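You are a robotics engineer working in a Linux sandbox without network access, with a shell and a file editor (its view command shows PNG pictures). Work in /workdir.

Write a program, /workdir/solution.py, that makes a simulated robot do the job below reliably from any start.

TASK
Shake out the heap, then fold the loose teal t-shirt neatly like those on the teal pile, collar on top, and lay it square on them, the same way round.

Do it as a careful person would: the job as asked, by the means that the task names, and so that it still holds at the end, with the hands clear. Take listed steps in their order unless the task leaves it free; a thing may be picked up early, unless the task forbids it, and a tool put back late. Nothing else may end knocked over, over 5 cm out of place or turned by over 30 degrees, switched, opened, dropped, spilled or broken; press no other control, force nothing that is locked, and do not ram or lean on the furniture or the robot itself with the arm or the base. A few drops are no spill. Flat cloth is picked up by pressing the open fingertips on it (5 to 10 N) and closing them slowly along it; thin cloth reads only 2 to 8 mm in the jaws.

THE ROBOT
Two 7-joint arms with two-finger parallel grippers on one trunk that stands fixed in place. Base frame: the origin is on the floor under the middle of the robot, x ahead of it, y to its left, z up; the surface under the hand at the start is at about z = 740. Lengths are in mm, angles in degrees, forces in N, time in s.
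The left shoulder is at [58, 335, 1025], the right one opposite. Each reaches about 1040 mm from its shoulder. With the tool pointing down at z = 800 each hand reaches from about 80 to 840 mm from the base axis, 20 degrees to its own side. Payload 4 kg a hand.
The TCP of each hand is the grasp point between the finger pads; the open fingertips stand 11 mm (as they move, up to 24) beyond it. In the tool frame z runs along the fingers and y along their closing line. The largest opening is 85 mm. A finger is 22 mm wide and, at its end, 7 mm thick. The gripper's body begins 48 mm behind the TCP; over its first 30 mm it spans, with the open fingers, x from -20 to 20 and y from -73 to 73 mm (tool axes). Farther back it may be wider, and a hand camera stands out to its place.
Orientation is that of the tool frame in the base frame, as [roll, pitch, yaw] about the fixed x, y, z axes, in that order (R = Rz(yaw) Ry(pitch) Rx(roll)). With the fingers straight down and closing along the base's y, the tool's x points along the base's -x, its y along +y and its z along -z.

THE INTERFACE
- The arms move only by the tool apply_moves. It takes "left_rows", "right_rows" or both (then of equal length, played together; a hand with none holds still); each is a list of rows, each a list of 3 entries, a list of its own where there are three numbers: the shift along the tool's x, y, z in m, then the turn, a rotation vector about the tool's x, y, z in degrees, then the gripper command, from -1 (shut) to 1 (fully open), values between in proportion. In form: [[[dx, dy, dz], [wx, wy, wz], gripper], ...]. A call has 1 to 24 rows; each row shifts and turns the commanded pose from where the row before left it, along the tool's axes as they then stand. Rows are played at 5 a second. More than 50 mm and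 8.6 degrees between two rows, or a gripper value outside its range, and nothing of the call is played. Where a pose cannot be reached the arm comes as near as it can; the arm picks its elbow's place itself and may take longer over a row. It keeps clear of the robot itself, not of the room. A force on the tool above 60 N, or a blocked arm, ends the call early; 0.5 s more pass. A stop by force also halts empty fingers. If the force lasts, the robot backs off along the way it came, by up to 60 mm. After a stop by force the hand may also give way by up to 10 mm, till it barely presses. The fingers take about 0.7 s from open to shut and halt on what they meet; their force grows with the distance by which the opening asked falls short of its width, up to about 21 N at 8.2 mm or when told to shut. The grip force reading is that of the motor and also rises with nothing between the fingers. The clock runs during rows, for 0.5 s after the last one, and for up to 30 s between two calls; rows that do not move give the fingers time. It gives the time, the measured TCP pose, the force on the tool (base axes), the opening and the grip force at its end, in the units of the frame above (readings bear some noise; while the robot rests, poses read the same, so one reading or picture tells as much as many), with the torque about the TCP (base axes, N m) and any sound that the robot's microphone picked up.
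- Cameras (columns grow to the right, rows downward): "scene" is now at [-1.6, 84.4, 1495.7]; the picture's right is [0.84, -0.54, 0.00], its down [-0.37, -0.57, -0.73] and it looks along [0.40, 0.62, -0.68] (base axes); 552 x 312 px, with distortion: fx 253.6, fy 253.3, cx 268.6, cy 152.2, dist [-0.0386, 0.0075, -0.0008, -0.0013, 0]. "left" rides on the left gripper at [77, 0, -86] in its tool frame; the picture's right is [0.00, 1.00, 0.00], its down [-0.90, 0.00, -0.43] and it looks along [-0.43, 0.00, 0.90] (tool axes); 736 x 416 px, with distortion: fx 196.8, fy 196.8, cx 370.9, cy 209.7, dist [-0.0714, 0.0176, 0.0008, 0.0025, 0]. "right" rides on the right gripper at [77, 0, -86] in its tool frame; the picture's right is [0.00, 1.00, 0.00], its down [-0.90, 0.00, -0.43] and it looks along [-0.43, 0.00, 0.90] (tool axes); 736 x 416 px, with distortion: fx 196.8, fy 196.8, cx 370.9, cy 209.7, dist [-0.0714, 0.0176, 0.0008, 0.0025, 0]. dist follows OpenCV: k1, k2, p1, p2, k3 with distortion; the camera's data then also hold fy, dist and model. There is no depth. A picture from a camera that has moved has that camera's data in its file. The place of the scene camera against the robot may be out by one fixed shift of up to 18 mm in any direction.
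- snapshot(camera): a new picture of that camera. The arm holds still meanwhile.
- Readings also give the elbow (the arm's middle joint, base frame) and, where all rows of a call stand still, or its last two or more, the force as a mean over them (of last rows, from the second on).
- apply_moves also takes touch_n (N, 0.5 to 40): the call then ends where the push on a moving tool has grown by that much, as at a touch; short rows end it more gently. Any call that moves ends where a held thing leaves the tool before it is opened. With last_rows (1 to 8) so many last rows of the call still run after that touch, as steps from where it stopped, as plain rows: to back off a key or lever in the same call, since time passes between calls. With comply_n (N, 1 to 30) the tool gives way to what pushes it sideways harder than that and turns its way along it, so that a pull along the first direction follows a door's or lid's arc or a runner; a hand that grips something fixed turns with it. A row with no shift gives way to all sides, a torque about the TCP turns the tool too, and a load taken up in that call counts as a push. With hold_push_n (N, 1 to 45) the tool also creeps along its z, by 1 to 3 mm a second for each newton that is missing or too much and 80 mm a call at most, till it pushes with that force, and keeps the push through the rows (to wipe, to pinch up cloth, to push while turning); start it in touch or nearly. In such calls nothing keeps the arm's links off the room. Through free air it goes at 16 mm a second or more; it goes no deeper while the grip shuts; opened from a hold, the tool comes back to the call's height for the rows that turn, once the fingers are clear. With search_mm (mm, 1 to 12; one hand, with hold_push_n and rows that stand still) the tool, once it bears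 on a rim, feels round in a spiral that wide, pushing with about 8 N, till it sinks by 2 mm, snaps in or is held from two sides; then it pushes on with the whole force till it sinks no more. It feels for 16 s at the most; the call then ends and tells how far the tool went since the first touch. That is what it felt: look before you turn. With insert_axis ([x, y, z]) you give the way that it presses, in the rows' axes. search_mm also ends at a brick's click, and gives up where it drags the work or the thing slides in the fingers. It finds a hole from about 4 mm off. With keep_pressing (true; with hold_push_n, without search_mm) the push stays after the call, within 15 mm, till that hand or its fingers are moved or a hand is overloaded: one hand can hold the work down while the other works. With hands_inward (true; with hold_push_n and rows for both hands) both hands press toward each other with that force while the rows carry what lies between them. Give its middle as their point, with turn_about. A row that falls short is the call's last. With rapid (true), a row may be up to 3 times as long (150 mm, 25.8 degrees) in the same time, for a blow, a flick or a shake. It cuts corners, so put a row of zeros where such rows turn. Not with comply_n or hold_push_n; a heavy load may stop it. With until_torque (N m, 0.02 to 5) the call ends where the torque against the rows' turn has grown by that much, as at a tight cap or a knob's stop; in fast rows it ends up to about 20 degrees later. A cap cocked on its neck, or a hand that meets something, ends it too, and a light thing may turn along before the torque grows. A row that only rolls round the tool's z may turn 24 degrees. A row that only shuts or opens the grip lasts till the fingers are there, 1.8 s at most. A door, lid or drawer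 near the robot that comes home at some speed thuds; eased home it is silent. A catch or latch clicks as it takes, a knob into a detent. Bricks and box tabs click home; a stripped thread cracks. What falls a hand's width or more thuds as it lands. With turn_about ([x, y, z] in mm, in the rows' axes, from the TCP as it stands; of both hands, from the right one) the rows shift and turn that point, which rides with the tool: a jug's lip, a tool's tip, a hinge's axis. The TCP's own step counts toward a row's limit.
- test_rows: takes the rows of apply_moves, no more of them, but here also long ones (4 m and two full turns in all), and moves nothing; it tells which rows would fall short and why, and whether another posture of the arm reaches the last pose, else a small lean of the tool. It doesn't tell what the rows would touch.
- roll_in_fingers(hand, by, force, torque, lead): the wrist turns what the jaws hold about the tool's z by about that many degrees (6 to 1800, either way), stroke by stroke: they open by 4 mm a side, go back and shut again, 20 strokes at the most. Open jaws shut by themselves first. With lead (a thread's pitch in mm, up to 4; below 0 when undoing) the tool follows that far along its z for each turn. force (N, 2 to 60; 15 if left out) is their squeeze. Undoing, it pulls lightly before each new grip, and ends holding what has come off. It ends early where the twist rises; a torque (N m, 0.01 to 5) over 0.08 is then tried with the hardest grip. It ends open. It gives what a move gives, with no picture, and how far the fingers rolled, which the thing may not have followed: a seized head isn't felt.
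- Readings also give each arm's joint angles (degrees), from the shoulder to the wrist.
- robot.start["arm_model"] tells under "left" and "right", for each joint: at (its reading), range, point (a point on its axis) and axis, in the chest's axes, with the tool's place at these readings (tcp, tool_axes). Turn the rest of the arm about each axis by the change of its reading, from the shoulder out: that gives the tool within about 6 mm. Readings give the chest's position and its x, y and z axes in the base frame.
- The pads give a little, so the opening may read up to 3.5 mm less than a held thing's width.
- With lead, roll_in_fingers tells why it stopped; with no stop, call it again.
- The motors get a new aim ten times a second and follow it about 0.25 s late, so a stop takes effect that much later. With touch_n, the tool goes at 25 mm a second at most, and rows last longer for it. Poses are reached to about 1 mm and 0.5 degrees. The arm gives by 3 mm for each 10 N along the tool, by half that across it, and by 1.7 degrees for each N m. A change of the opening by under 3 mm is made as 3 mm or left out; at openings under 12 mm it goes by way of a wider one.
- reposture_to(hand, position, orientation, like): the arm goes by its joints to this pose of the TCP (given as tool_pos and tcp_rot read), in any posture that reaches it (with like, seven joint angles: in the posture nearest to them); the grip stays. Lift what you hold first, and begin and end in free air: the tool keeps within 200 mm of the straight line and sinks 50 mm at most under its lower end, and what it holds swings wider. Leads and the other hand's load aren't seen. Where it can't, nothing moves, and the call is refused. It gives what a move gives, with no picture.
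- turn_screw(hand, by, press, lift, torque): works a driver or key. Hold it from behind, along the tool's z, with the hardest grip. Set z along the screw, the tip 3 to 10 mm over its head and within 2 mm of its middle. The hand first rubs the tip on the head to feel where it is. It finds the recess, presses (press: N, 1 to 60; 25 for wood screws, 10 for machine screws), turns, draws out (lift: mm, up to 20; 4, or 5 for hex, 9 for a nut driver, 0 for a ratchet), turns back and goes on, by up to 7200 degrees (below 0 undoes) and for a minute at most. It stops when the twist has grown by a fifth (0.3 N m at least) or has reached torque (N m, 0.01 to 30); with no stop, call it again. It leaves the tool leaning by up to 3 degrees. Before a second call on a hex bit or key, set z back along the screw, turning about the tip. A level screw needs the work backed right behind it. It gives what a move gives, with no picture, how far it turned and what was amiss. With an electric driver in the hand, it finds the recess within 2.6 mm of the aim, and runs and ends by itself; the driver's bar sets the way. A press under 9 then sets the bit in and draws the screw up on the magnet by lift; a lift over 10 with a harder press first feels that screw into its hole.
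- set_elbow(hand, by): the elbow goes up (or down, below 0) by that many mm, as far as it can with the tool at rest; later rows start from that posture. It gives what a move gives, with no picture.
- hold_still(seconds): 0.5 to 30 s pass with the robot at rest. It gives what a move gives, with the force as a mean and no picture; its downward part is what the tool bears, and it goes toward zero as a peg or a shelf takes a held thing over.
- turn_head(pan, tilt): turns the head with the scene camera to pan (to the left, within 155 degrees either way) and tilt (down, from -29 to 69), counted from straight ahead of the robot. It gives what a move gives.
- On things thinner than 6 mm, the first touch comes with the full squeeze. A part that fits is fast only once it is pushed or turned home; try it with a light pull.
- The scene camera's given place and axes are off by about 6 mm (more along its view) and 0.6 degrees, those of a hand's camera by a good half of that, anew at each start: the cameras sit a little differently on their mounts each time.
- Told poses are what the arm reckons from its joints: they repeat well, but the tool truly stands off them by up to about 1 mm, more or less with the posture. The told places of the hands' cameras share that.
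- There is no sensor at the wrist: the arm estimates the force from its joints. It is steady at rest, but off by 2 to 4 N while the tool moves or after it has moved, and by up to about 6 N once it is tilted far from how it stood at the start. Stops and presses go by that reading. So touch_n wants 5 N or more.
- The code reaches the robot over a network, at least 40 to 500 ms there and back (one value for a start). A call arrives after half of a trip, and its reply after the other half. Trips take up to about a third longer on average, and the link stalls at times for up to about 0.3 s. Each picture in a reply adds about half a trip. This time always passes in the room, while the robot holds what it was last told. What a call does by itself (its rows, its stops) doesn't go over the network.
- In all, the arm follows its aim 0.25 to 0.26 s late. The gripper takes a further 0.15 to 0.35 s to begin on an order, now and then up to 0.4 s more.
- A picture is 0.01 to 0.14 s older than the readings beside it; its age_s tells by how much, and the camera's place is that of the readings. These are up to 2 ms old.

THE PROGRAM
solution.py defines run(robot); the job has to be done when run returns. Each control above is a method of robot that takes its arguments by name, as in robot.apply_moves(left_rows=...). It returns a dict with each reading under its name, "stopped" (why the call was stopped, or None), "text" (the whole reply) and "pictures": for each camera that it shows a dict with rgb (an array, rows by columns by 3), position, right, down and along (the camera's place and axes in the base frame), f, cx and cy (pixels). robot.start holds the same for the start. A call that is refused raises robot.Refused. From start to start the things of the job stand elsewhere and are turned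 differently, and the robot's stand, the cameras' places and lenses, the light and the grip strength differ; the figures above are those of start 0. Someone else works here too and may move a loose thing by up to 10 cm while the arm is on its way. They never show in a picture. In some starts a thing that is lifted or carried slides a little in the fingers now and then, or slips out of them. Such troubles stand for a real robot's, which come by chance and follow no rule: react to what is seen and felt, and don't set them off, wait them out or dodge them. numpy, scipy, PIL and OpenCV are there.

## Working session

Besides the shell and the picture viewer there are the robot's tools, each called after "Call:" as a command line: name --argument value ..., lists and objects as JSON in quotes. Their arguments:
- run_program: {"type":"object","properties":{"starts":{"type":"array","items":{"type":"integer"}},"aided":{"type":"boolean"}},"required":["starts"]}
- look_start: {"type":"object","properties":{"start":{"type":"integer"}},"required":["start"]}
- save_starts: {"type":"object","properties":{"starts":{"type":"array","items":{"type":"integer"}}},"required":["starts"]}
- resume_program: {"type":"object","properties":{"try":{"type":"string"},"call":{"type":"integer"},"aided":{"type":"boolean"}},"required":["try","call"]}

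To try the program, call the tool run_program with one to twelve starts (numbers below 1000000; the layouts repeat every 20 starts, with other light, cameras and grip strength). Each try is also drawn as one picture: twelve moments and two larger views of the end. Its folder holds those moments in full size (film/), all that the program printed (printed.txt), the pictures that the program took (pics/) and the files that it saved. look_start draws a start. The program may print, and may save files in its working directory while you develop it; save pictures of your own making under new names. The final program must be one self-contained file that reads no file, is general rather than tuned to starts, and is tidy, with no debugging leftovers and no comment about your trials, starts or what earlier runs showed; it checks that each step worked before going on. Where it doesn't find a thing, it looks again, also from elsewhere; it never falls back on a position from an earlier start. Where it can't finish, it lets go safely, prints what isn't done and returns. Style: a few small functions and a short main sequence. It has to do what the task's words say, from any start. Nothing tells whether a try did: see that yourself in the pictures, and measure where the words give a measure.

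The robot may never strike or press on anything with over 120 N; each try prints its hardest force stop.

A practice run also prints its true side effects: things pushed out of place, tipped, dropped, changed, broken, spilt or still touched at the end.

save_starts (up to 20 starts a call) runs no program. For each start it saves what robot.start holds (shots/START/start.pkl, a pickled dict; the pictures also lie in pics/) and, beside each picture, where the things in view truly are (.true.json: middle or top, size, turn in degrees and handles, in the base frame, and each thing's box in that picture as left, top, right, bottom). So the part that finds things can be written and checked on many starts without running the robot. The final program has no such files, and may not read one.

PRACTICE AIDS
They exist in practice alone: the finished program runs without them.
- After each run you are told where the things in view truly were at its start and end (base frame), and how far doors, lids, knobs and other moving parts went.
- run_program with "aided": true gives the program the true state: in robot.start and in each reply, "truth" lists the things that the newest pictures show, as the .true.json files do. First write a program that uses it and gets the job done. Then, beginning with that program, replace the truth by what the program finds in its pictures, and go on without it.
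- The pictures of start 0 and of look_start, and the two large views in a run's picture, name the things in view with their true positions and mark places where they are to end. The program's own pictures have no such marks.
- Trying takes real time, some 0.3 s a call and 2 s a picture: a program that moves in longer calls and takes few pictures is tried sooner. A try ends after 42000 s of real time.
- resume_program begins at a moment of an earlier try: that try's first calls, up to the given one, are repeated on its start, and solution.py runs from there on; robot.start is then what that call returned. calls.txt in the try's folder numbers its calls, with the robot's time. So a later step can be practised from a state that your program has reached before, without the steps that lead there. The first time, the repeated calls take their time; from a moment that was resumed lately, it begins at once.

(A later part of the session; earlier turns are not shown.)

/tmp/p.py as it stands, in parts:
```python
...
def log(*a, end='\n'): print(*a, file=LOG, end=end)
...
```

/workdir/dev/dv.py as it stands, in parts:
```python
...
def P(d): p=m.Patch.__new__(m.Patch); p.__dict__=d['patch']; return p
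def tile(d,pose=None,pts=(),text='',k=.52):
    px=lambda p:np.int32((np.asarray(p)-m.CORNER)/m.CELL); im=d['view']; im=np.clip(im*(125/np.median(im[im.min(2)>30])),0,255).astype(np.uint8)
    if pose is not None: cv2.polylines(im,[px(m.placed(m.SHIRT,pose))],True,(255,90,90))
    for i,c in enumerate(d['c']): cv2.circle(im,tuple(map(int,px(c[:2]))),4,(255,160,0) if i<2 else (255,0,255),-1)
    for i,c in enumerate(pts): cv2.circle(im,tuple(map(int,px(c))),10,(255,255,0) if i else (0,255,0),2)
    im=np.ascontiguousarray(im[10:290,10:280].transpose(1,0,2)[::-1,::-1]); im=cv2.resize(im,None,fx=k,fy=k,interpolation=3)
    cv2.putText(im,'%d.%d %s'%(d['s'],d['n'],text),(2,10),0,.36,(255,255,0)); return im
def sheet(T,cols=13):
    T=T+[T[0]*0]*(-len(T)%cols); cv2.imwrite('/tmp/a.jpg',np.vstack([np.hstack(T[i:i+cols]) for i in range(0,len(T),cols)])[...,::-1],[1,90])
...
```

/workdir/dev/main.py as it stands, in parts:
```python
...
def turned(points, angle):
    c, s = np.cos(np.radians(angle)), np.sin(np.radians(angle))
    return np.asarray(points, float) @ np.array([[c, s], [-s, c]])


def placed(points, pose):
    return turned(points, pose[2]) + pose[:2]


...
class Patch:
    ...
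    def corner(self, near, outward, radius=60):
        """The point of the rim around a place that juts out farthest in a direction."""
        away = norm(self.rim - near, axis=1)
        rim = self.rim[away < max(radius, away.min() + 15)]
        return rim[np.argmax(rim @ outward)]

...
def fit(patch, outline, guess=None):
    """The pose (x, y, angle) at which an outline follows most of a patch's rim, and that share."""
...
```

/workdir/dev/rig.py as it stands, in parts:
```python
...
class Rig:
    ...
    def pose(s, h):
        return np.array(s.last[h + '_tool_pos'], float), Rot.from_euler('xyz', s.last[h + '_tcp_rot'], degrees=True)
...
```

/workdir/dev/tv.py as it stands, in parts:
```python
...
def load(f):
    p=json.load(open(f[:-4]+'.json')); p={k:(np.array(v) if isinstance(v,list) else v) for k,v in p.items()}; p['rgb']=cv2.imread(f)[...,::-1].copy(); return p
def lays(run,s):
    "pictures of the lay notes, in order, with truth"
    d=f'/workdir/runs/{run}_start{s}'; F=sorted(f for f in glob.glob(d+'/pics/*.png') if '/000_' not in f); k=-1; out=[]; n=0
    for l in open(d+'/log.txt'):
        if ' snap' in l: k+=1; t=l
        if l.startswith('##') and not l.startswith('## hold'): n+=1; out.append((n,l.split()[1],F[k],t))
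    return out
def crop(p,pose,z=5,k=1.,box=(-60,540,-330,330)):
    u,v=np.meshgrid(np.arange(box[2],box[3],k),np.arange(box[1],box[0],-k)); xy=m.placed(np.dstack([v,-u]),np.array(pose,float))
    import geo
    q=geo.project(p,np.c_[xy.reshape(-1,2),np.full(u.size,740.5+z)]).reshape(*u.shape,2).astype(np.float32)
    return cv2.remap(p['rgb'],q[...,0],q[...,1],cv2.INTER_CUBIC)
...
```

View /tmp/a.jpg

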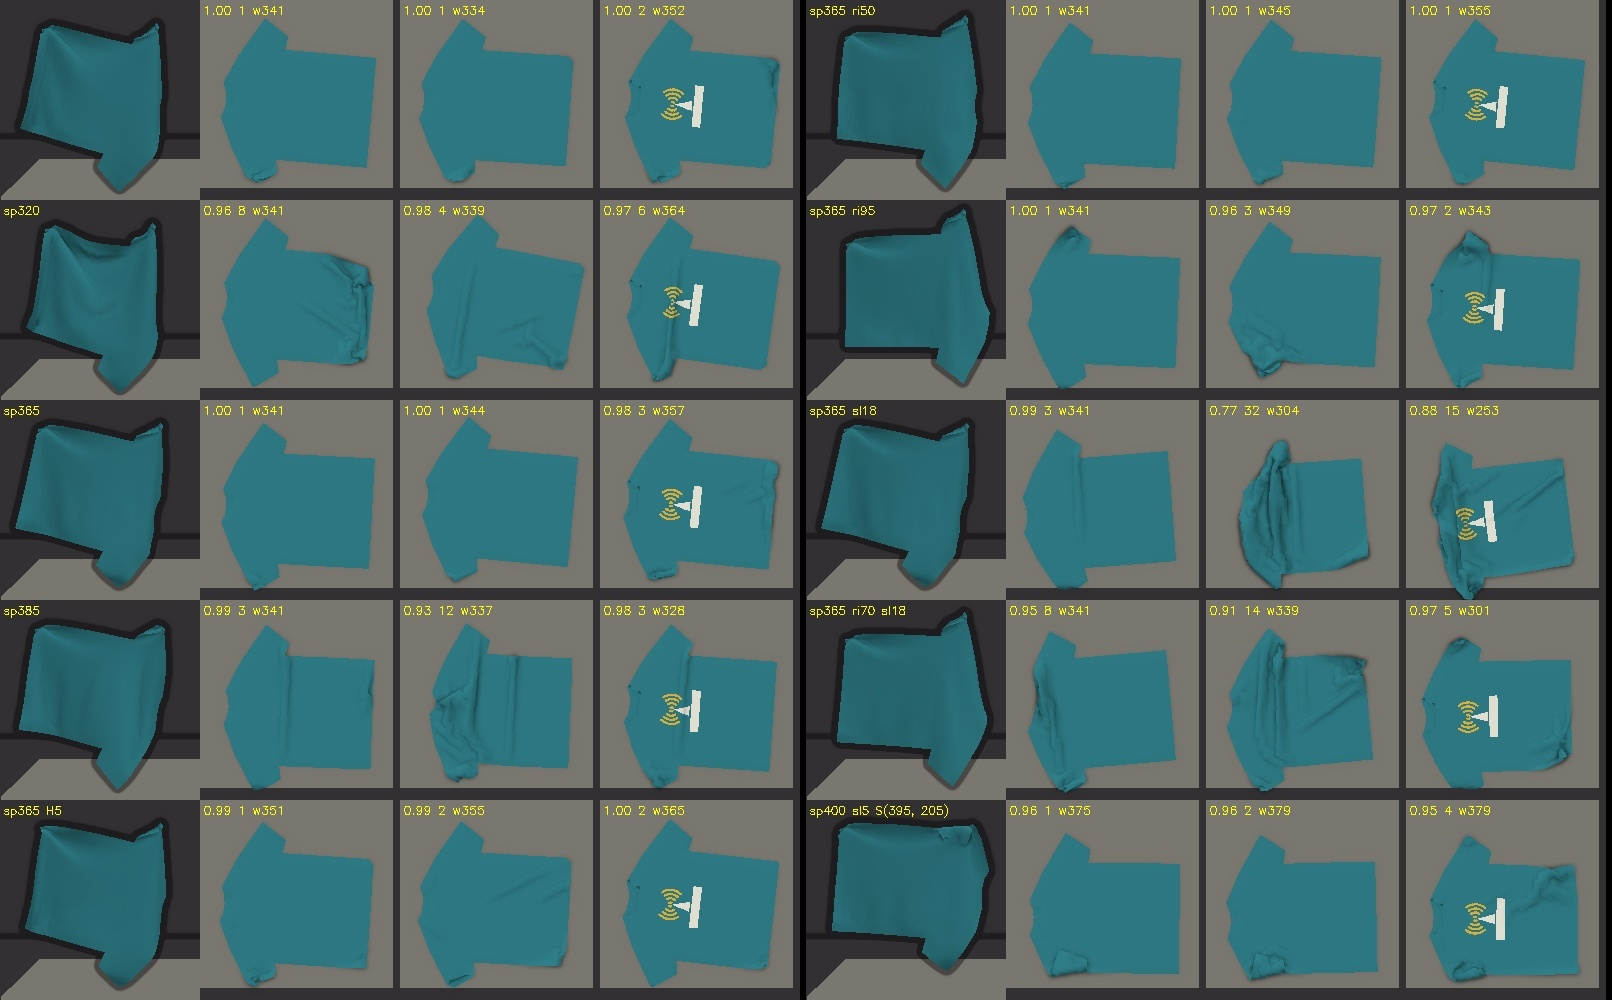

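```bash
cd /workdir/dev; python - <<'E'
import re,glob,pickle,numpy as np
D={(d['s'],d['n']):d for d in pickle.load(open('/tmp/db.pkl','rb'))}; R=[]
for s in range(12):
    n=0
    for l in open(f'../runs/010_start{s}/log.txt'):
        if l.startswith('##') and not l.startswith('## hold'): n+=1
        m=re.match(r"## hold (\S+)\s+\['(\S+ \S+)', '(\S+ \S+)'\]",l)
        if m and (s,n+1) in D:
            e=np.array([list(map(float,m[k].split())) for k in (2,3)]); c=D[s,n]['c'][:,:2]; d=np.linalg.norm(e[:,None]-c,axis=2)
            lab=''.join('HhSs'[i] for i in d.argmin(1))
            R.append((m[1] if m[1] not in '-1' else 'HS',int(np.linalg.norm(e[0]-e[1])),lab,d.min(1).astype(int).tolist(),'%d.%d'%(s,n),D[s,n]['open'],D[s,n+1]['open']))
for k in ('HS','corner'):
    for r in sorted(r for r in R if r[0]==k): print(*r[1:],end=' | ')
    print('\n')
E
```

```text
259 Sh [17, 35] 0.10 0.75 0.64 | 287 sH [16, 13] 0.8 0.82 0.73 | 292 Sh [21, 15] 3.7 0.82 0.8 | 296 Sh [5, 13] 0.6 0.78 0.84 | 300 Sh [4, 19] 0.7 0.84 0.82 | 309 sH [17, 28] 1.12 0.84 0.86 | 315 Sh [9, 39] 1.13 0.86 0.83 | 317 Hs [22, 21] 0.12 0.75 0.85 | 319 Hs [19, 34] 7.6 0.84 0.9 | 322 Hs [27, 33] 0.13 0.85 0.9 | 323 Hs [22, 14] 3.10 0.74 0.79 | 329 Sh [17, 23] 3.5 0.7 0.79 | 336 Hs [23, 8] 11.6 0.89 0.85 | 336 Sh [17, 34] 4.6 0.92 0.84 | 338 Hs [20, 13] 7.7 0.9 0.93 | 338 hS [13, 10] 8.10 0.86 0.89 | 341 Hs [25, 2] 9.10 0.78 0.87 | 342 Hs [24, 3] 2.9 0.89 0.88 | 342 Hs [27, 6] 7.13 0.92 0.9 | 342 hS [16, 23] 3.11 0.79 0.96 | 343 Hs [6, 6] 2.8 0.89 0.89 | 343 hS [20, 9] 10.8 0.85 0.97 | 344 hS [20, 5] 10.6 0.91 0.92 | 345 Hs [26, 11] 7.12 0.92 0.92 | 345 hS [25, 3] 3.13 0.82 0.92 | 346 Hs [28, 17] 7.11 0.92 0.92 | 346 hS [11, 16] 8.12 0.85 0.86 | 348 Hs [14, 17] 8.13 0.86 0.93 | 352 Sh [1, 11] 1.10 0.86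 0.84 | 356 Hs [27, 5] 2.13 0.94 0.93 | 356 hS [14, 20] 9.11 0.87 0.96 | 359 Hs [21, 15] 2.11 0.86 0.95 | 359 Hs [24, 12] 10.9 0.97 0.94 | 360 Hs [23, 8] 2.12 0.95 0.94 | 360 Hs [26, 10] 7.9 0.85 0.93 | 361 Hs [29, 4] 7.10 0.93 0.92 | 361 hS [21, 10] 9.12 0.96 0.94 | 362 Hs [13, 21] 9.13 0.94 0.9 | 363 hS [29, 11] 4.8 0.77 0.88 | 368 sH [15, 27] 4.5 0.69 0.92 | 

326 Sh [6, 8] 0.5 0.55 0.78 | 331 Sh [1, 31] 3.8 0.8 0.8 | 336 sH [13, 14] 5.10 0.51 0.7 | 340 sH [21, 42] 0.9 0.73 0.75 | 343 Sh [37, 15] 6.12 0.82 0.83 | 346 sH [6, 24] 1.11 0.84 0.84 | 350 Hs [9, 22] 6.8 0.65 0.81 | 353 Sh [2, 8] 3.6 0.79 0.82 | 356 Sh [4, 80] 1.6 0.52 0.81 | 358 Hs [17, 21] 4.9 0.88 0.83 | 358 sH [14, 12] 11.12 0.86 0.81 | 360 Hs [43, 29] 11.8 0.84 0.81 | 362 hS [8, 107] 9.5 0.45 0.68 | 363 Hs [38, 23] 4.10 0.83 0.79 | 364 hS [22, 14] 8.9 0.59 0.86 | 366 Sh [9, 14] 6.11 0.39 0.82 | 368 sH [17, 27] 4.13 0.61 0.78 | 369 hS [14, 38] 6.7 0.3 0.65 | 374 sH [5, 16] 11.11 0.59 0.86 | 380 Hs [15, 23] 11.7 0.85 0.84 | 384 Sh [4, 13] 1.9 0.61 0.86 | 385 Hs [12, 8] 2.7 0.63 0.89 | 386 Hs [13, 10] 7.5 0.69 0.84 | 391 sS [7, 79] 9.6 0.68 0.7 | 394 hS [7, 6] 10.5 0.51 0.91 | 395 Hs [5, 5] 11.5 0.52 0.89 | 415 Ss [55, 4] 9.9 0.47 0.78 | 431 Ss [76, 6] 3.9 0.8 0.74 | 440 SH [252, 48] 1.5 0.52 0.52 | 468 sS [10, 94] 4.4 0.53 0.69 | 478 sS [28, 12] 4.7 0.84 0.77 | 488 sS [19, 67] 3.4 0.41 0.7 | 489 SH [18, 44] 5.11 0.7 0.54 | 
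```

```bash
cd /workdir/dev; python - <<'E'
import cv2,numpy as np
L=['4.5','4.6','4.7','1.10','1.11','1.12','1.13','7.9','7.10','7.11','7.12','0.6','0.7','0.8']
im=[cv2.resize(cv2.imread('../runs/010_start%s/v%02d.png'%(x.split('.')[0],int(x.split('.')[1])))[:270,20:280],None,fx=1.4,fy=1.4,interpolation=cv2.INTER_CUBIC) for x in L]; im+=[im[0]*0]
cv2.imwrite('/tmp/a.jpg',np.vstack([np.hstack(im[i:i+5]) for i in (0,5,10)]))
E
sed -n '/## hold/,$p' ../runs/010_start7/log.txt | awk '/## lay/{n++} n==8' | cut -c1-200
```

```text
## lay 491 453 -82  score=0.45 out=25.97 short=39.97 area=159562.50 up=0.00
## hold -1  ['357 404', '296 48'] 
c84 12 real 13 dt 4.0 t 196 | L 372 408 797 F 2 0 1 w 41.6 q -61 50 -66 126 60 49 38 | R 312 50 794 F -1 0 0 w 42.0 q 76 41 29 104 -28 42 65 
c85 3 real 24 dt 1.2 t 197 | L 371 407 766 F 2 0 0 w 41.6 q -58 52 -60 128 68 43 32 | R 312 50 766 F 0 2 2 w 42.0 q 74 44 26 105 -30 38 68 
c86 7 real 122 dt 2.9 t 200 | L 391 410 766 F 2 0 4 w 4.8 q -57 52 -59 128 72 40 29 | R 333 54 766 F -3 -1 5 w 4.8 q 71 45 26 103 -30 39 68 
c87 1 real 38 dt 0.9 t 201 | L 391 410 790 F 2 0 0 w 4.8 q -59 50 -63 126 65 44 35 | R 332 53 790 F 1 2 -4 w 4.4 q 73 43 29 102 -29 42 68 
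c88 10 real 143 dt 3.7 t 205 | L 706 370 1269 F 1 1 -1 w 4.8 q -31 35 -73 47 51 81 55 | R 706 5 1264 F 0 0 -2 w 4.4 q 44 29 36 51 -27 58 92 
c89 8 real 107 dt 2.9 t 208 | L 706 369 1270 F 1 2 -1 w 4.8 q -31 34 -71 47 50 80 55 | R 707 5 1268 F 1 -3 -3 w 4.4 q 44 28 35 51 -27 57 92 
c90 17 real 197 dt 4.9 t 212 | L 381 404 774 F 1 -1 1 w 4.4 q -53 52 -61 123 62 50 34 | R 318 51 776 F 0 1 0 w 4.4 q 75 44 30 104 -32 40 69 
c91 5 real 51 dt 1.6 t 214 | L 350 405 859 F 1 -1 1 w 44.4 q -60 47 -72 117 43 67 48 | R 283 51 861 F -1 0 -2 w 44.4 q 84 34 36 104 -25 50 60 
c92 11 real 14 dt 3.5 t 218 | L 480 230 1250 F 2 -1 -1 w 85.2 q -12 23 -52 47 22 113 -27 | R 520 -128 981 F -1 -1 -1 w 85.2 q 58 40 64 81 -35 81 6 
c93 snap truth ['337 427 755', '618 414 742', '799 107 742', '283 42 748'] neck 542 -18 742 open 0.92 top 773.0 
```

View /tmp/a.jpg

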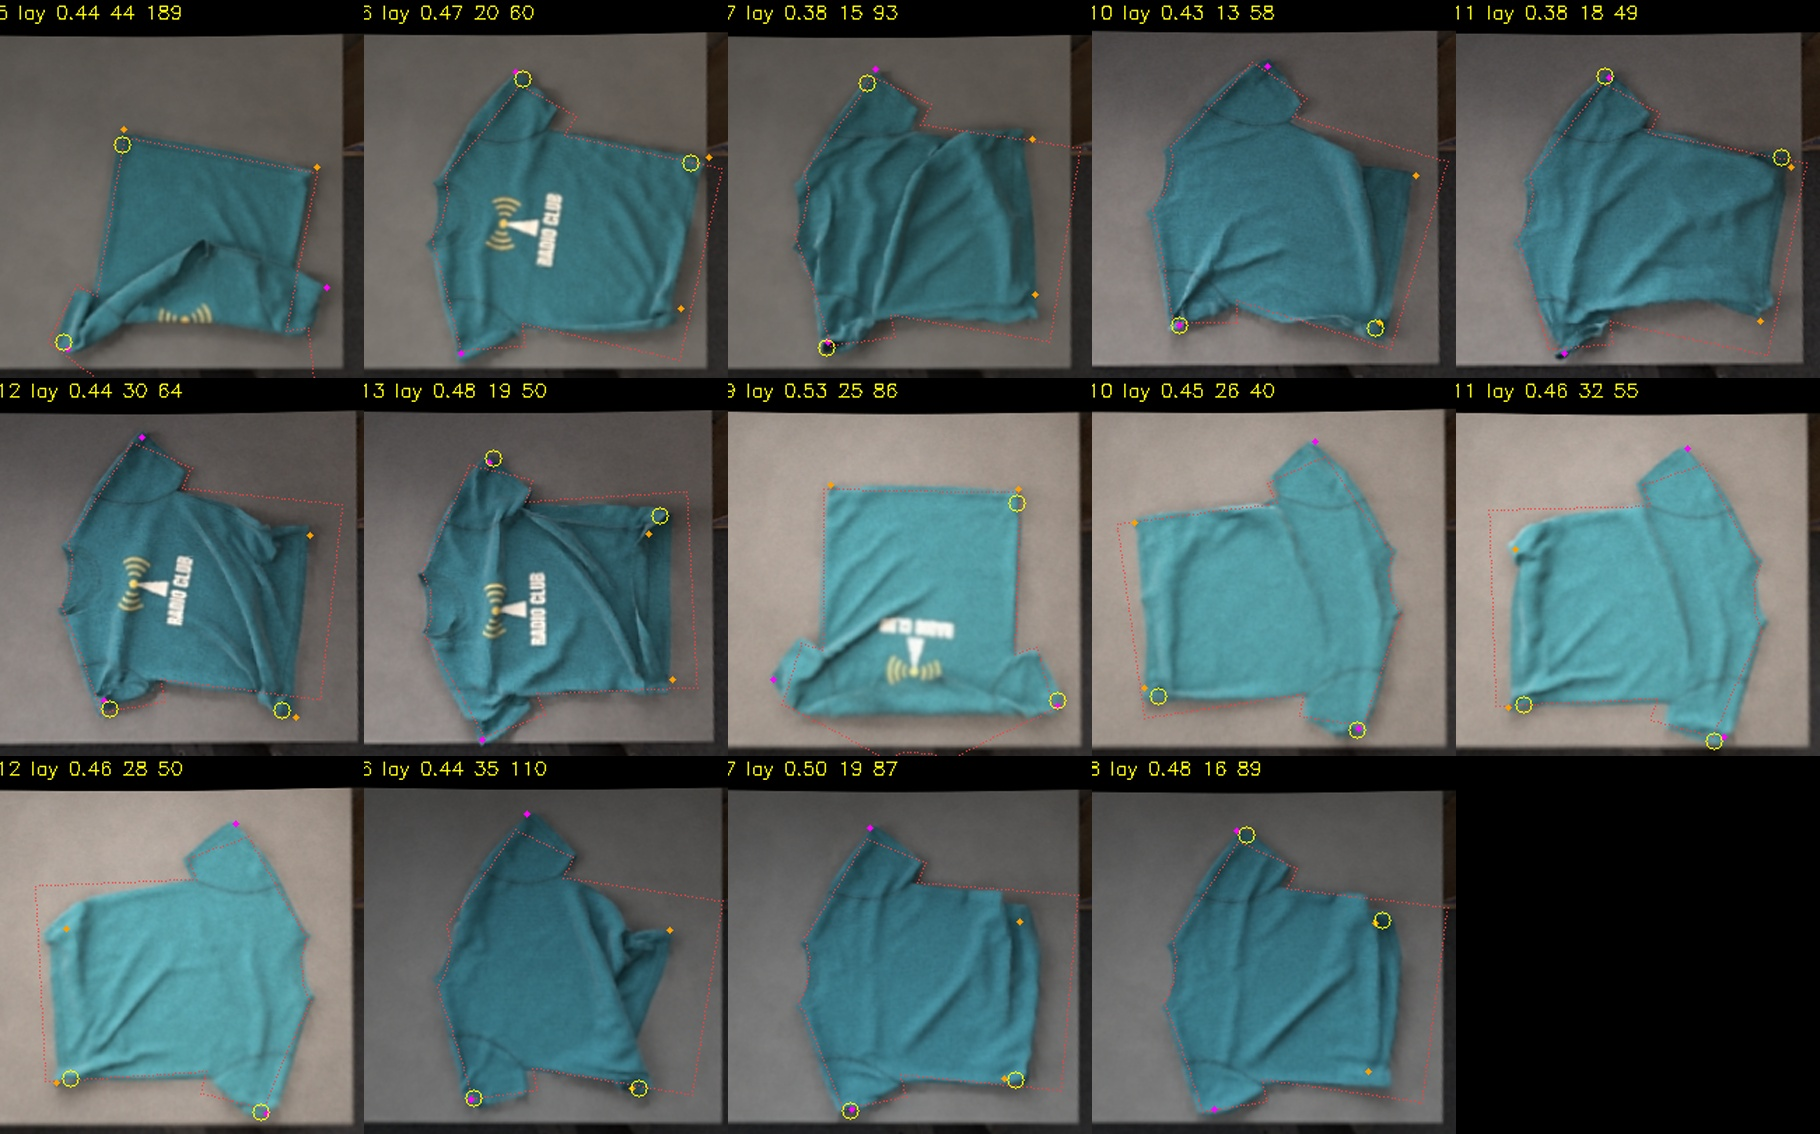

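```bash
cd /workdir/dev
cat > ev.py <<'E'
from dv import *
from numpy.linalg import norm
T=[]; ok=0; n=0
for d in D:
    p=P(d)
    if p.area<100000: continue
    best=max(((*m.fit(p,m.SHIRT*[k,1]),k) for k in (1,.9,.8)),key=lambda r:r[1]); pose,sc,k=best
    picks=[p.corner(m.placed((x*k,y),pose),m.turned(o,pose[2])) for x,y,o in ((0,174,(-1,1)),(0,-174,(-1,-1)),(358,268,(0,1)),(358,-268,(0,-1)))]
    c=d['c'][:,:2]; e=[int(norm(c[2*(i//2):2*(i//2)+2]-q,axis=1).min()) for i,q in enumerate(picks)]; n+=1
    if max(e)>45 or p.area<125000:
        t=tile(d,None,picks,'%.2f %dk %.1f'%(sc,p.area/1000,k),.68); cv2.putText(t,str(e),(2,175),0,.36,(255,255,255)); T.append(t)
    else: ok+=1; print('%.2f'%sc,end=' ')
print(ok,n); sheet(T,10)
E
python ev.py
```

```text
0.55 0.57 0.51 0.50 0.60 0.52 0.48 0.42 0.62 0.55 0.52 0.54 0.59 0.66 0.72 0.65 0.62 0.44 0.49 0.51 0.49 0.43 0.49 0.60 0.63 0.58 0.45 0.45 0.42 0.50 0.39 0.45 0.42 0.54 0.67 0.54 0.56 0.57 0.57 0.57 0.50 0.50 0.51 0.48 0.56 0.62 0.64 0.70 0.47 0.60 0.75 0.67 0.50 0.63 0.63 0.69 0.69 0.47 0.46 0.48 0.48 61 83
```

View /tmp/a.jpg

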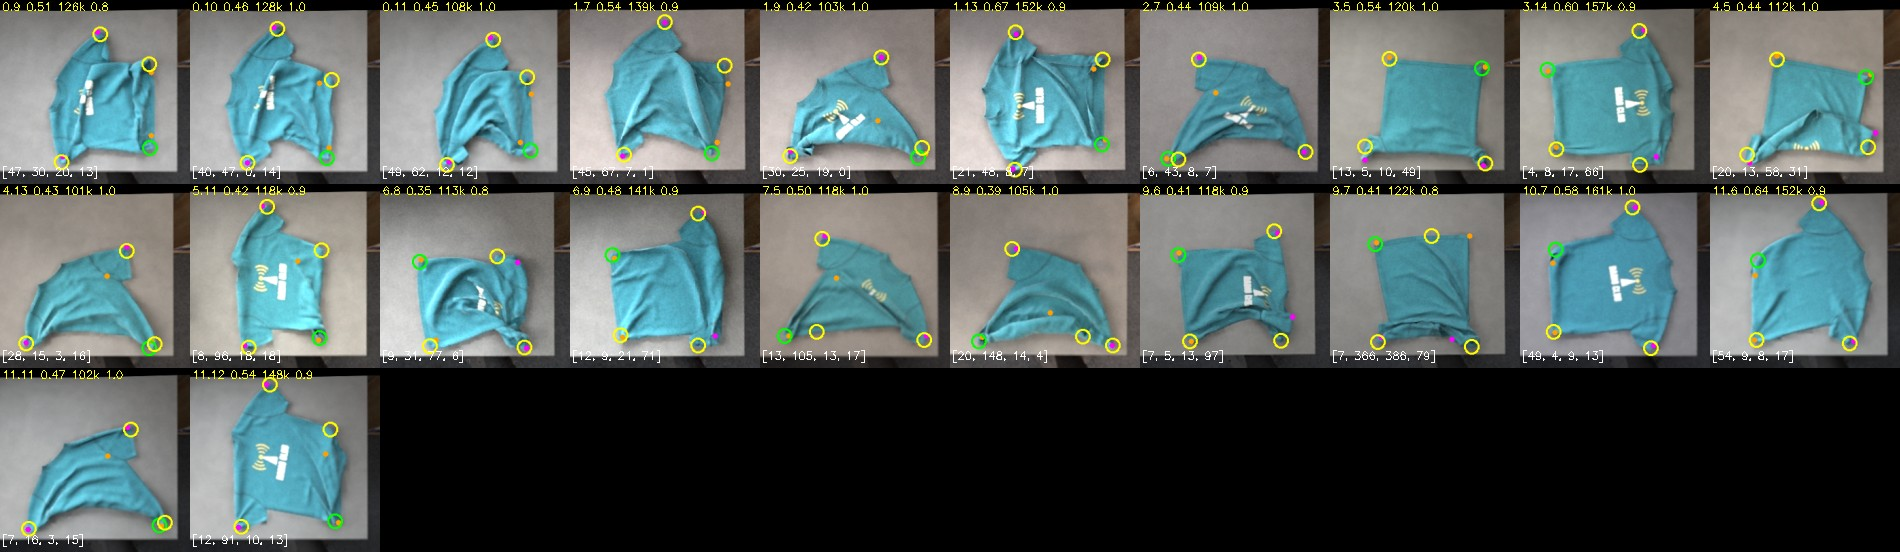

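```bash
cd /workdir/dev; python - <<'E'
import tv,cv2,re,numpy as np
R=[]
for s in (2,8,9,10):
    L=tv.lays('010',s); pose=[list(map(float,l.split()[2:5])) for l in open(f'../runs/010_start{s}/log.txt') if l.startswith('## side')][0]; r=[]
    for kind in ('side','strip'):
        e=[x for x in L if x[1]==kind][0]; im=tv.crop(tv.load(e[2]),pose,8,.8,(-40,500,-180,180)); im=np.clip(im*(120/np.median(im)),0,255).astype(np.uint8)
        for g in range(0,501,100): im[min(int((500-g)/.8),674),::6]=255,255,0
        for g in (-104,0,104): im[::6,int((180+g)/.8)]=255,255,0
        r.append(im)
    R.append(np.vstack(r))
cv2.imwrite('/tmp/a.jpg',np.hstack(R)[...,::-1])
E
```

```text
(no output)
```

View /tmp/a.jpg

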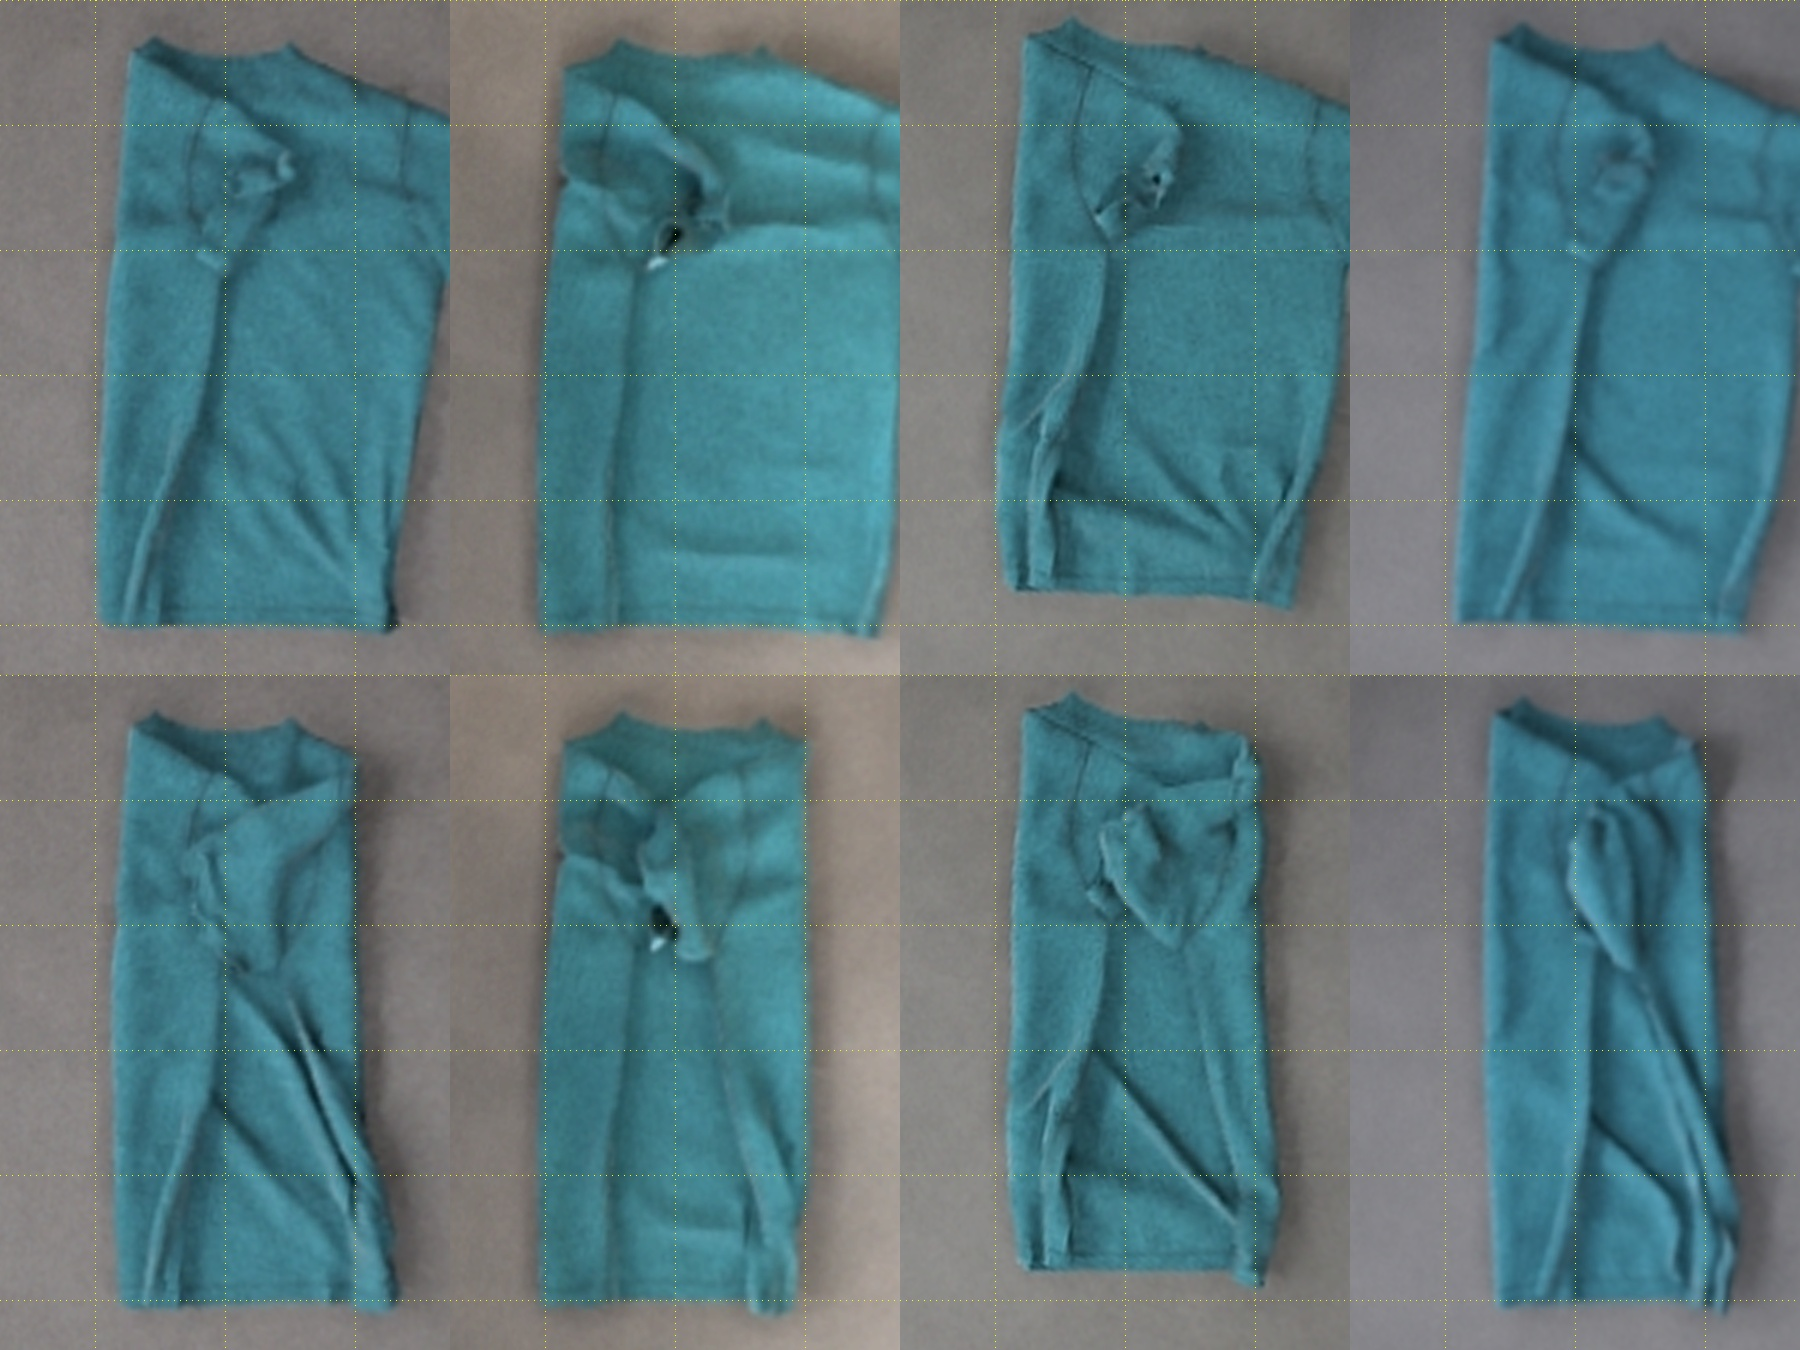

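```bash
cd /workdir; ls dev runs | head -120
```

```text
dev:
ac.py
b.sh
cat.sh
cloth.py
db.py
dv.py
e1.py
e2.py
ev.py
exp1.py
exp2.py
exp3.py
exp4.py
exp5.py
fake.py
geo.py
hook.py
jit.py
kin.py
main.py
main_r010.py
main_v0.py
ov.py
ov0.jpg
ov1.jpg
ov2.jpg
ov3.jpg
par.log
pv.py
r.sh
rig.py
sim.py
strip.py
t.jpg
t1.py
t2.py
t3.py
t4.py
t5.py
t6.py
tl.py
tv.py
two.sh
x1.py
x1_r010.py

runs:
002_start1
003_start0
004_start0
004_start1
004_start10
004_start11
004_start2
004_start3
004_start4
004_start5
004_start6
004_start7
004_start8
004_start9
005_start5
006_start0
007_start0
007_start1
007_start10
007_start11
007_start2
007_start3
007_start4
007_start5
007_start6
007_start7
007_start8
007_start9
008_start0
008_start1
008_start2
008_start3
009_start0
009_start1
009_start2
009_start3
010_start0
010_start1
010_start10
010_start11
010_start2
010_start3
010_start4
010_start5
010_start6
010_start7
010_start8
010_start9
```

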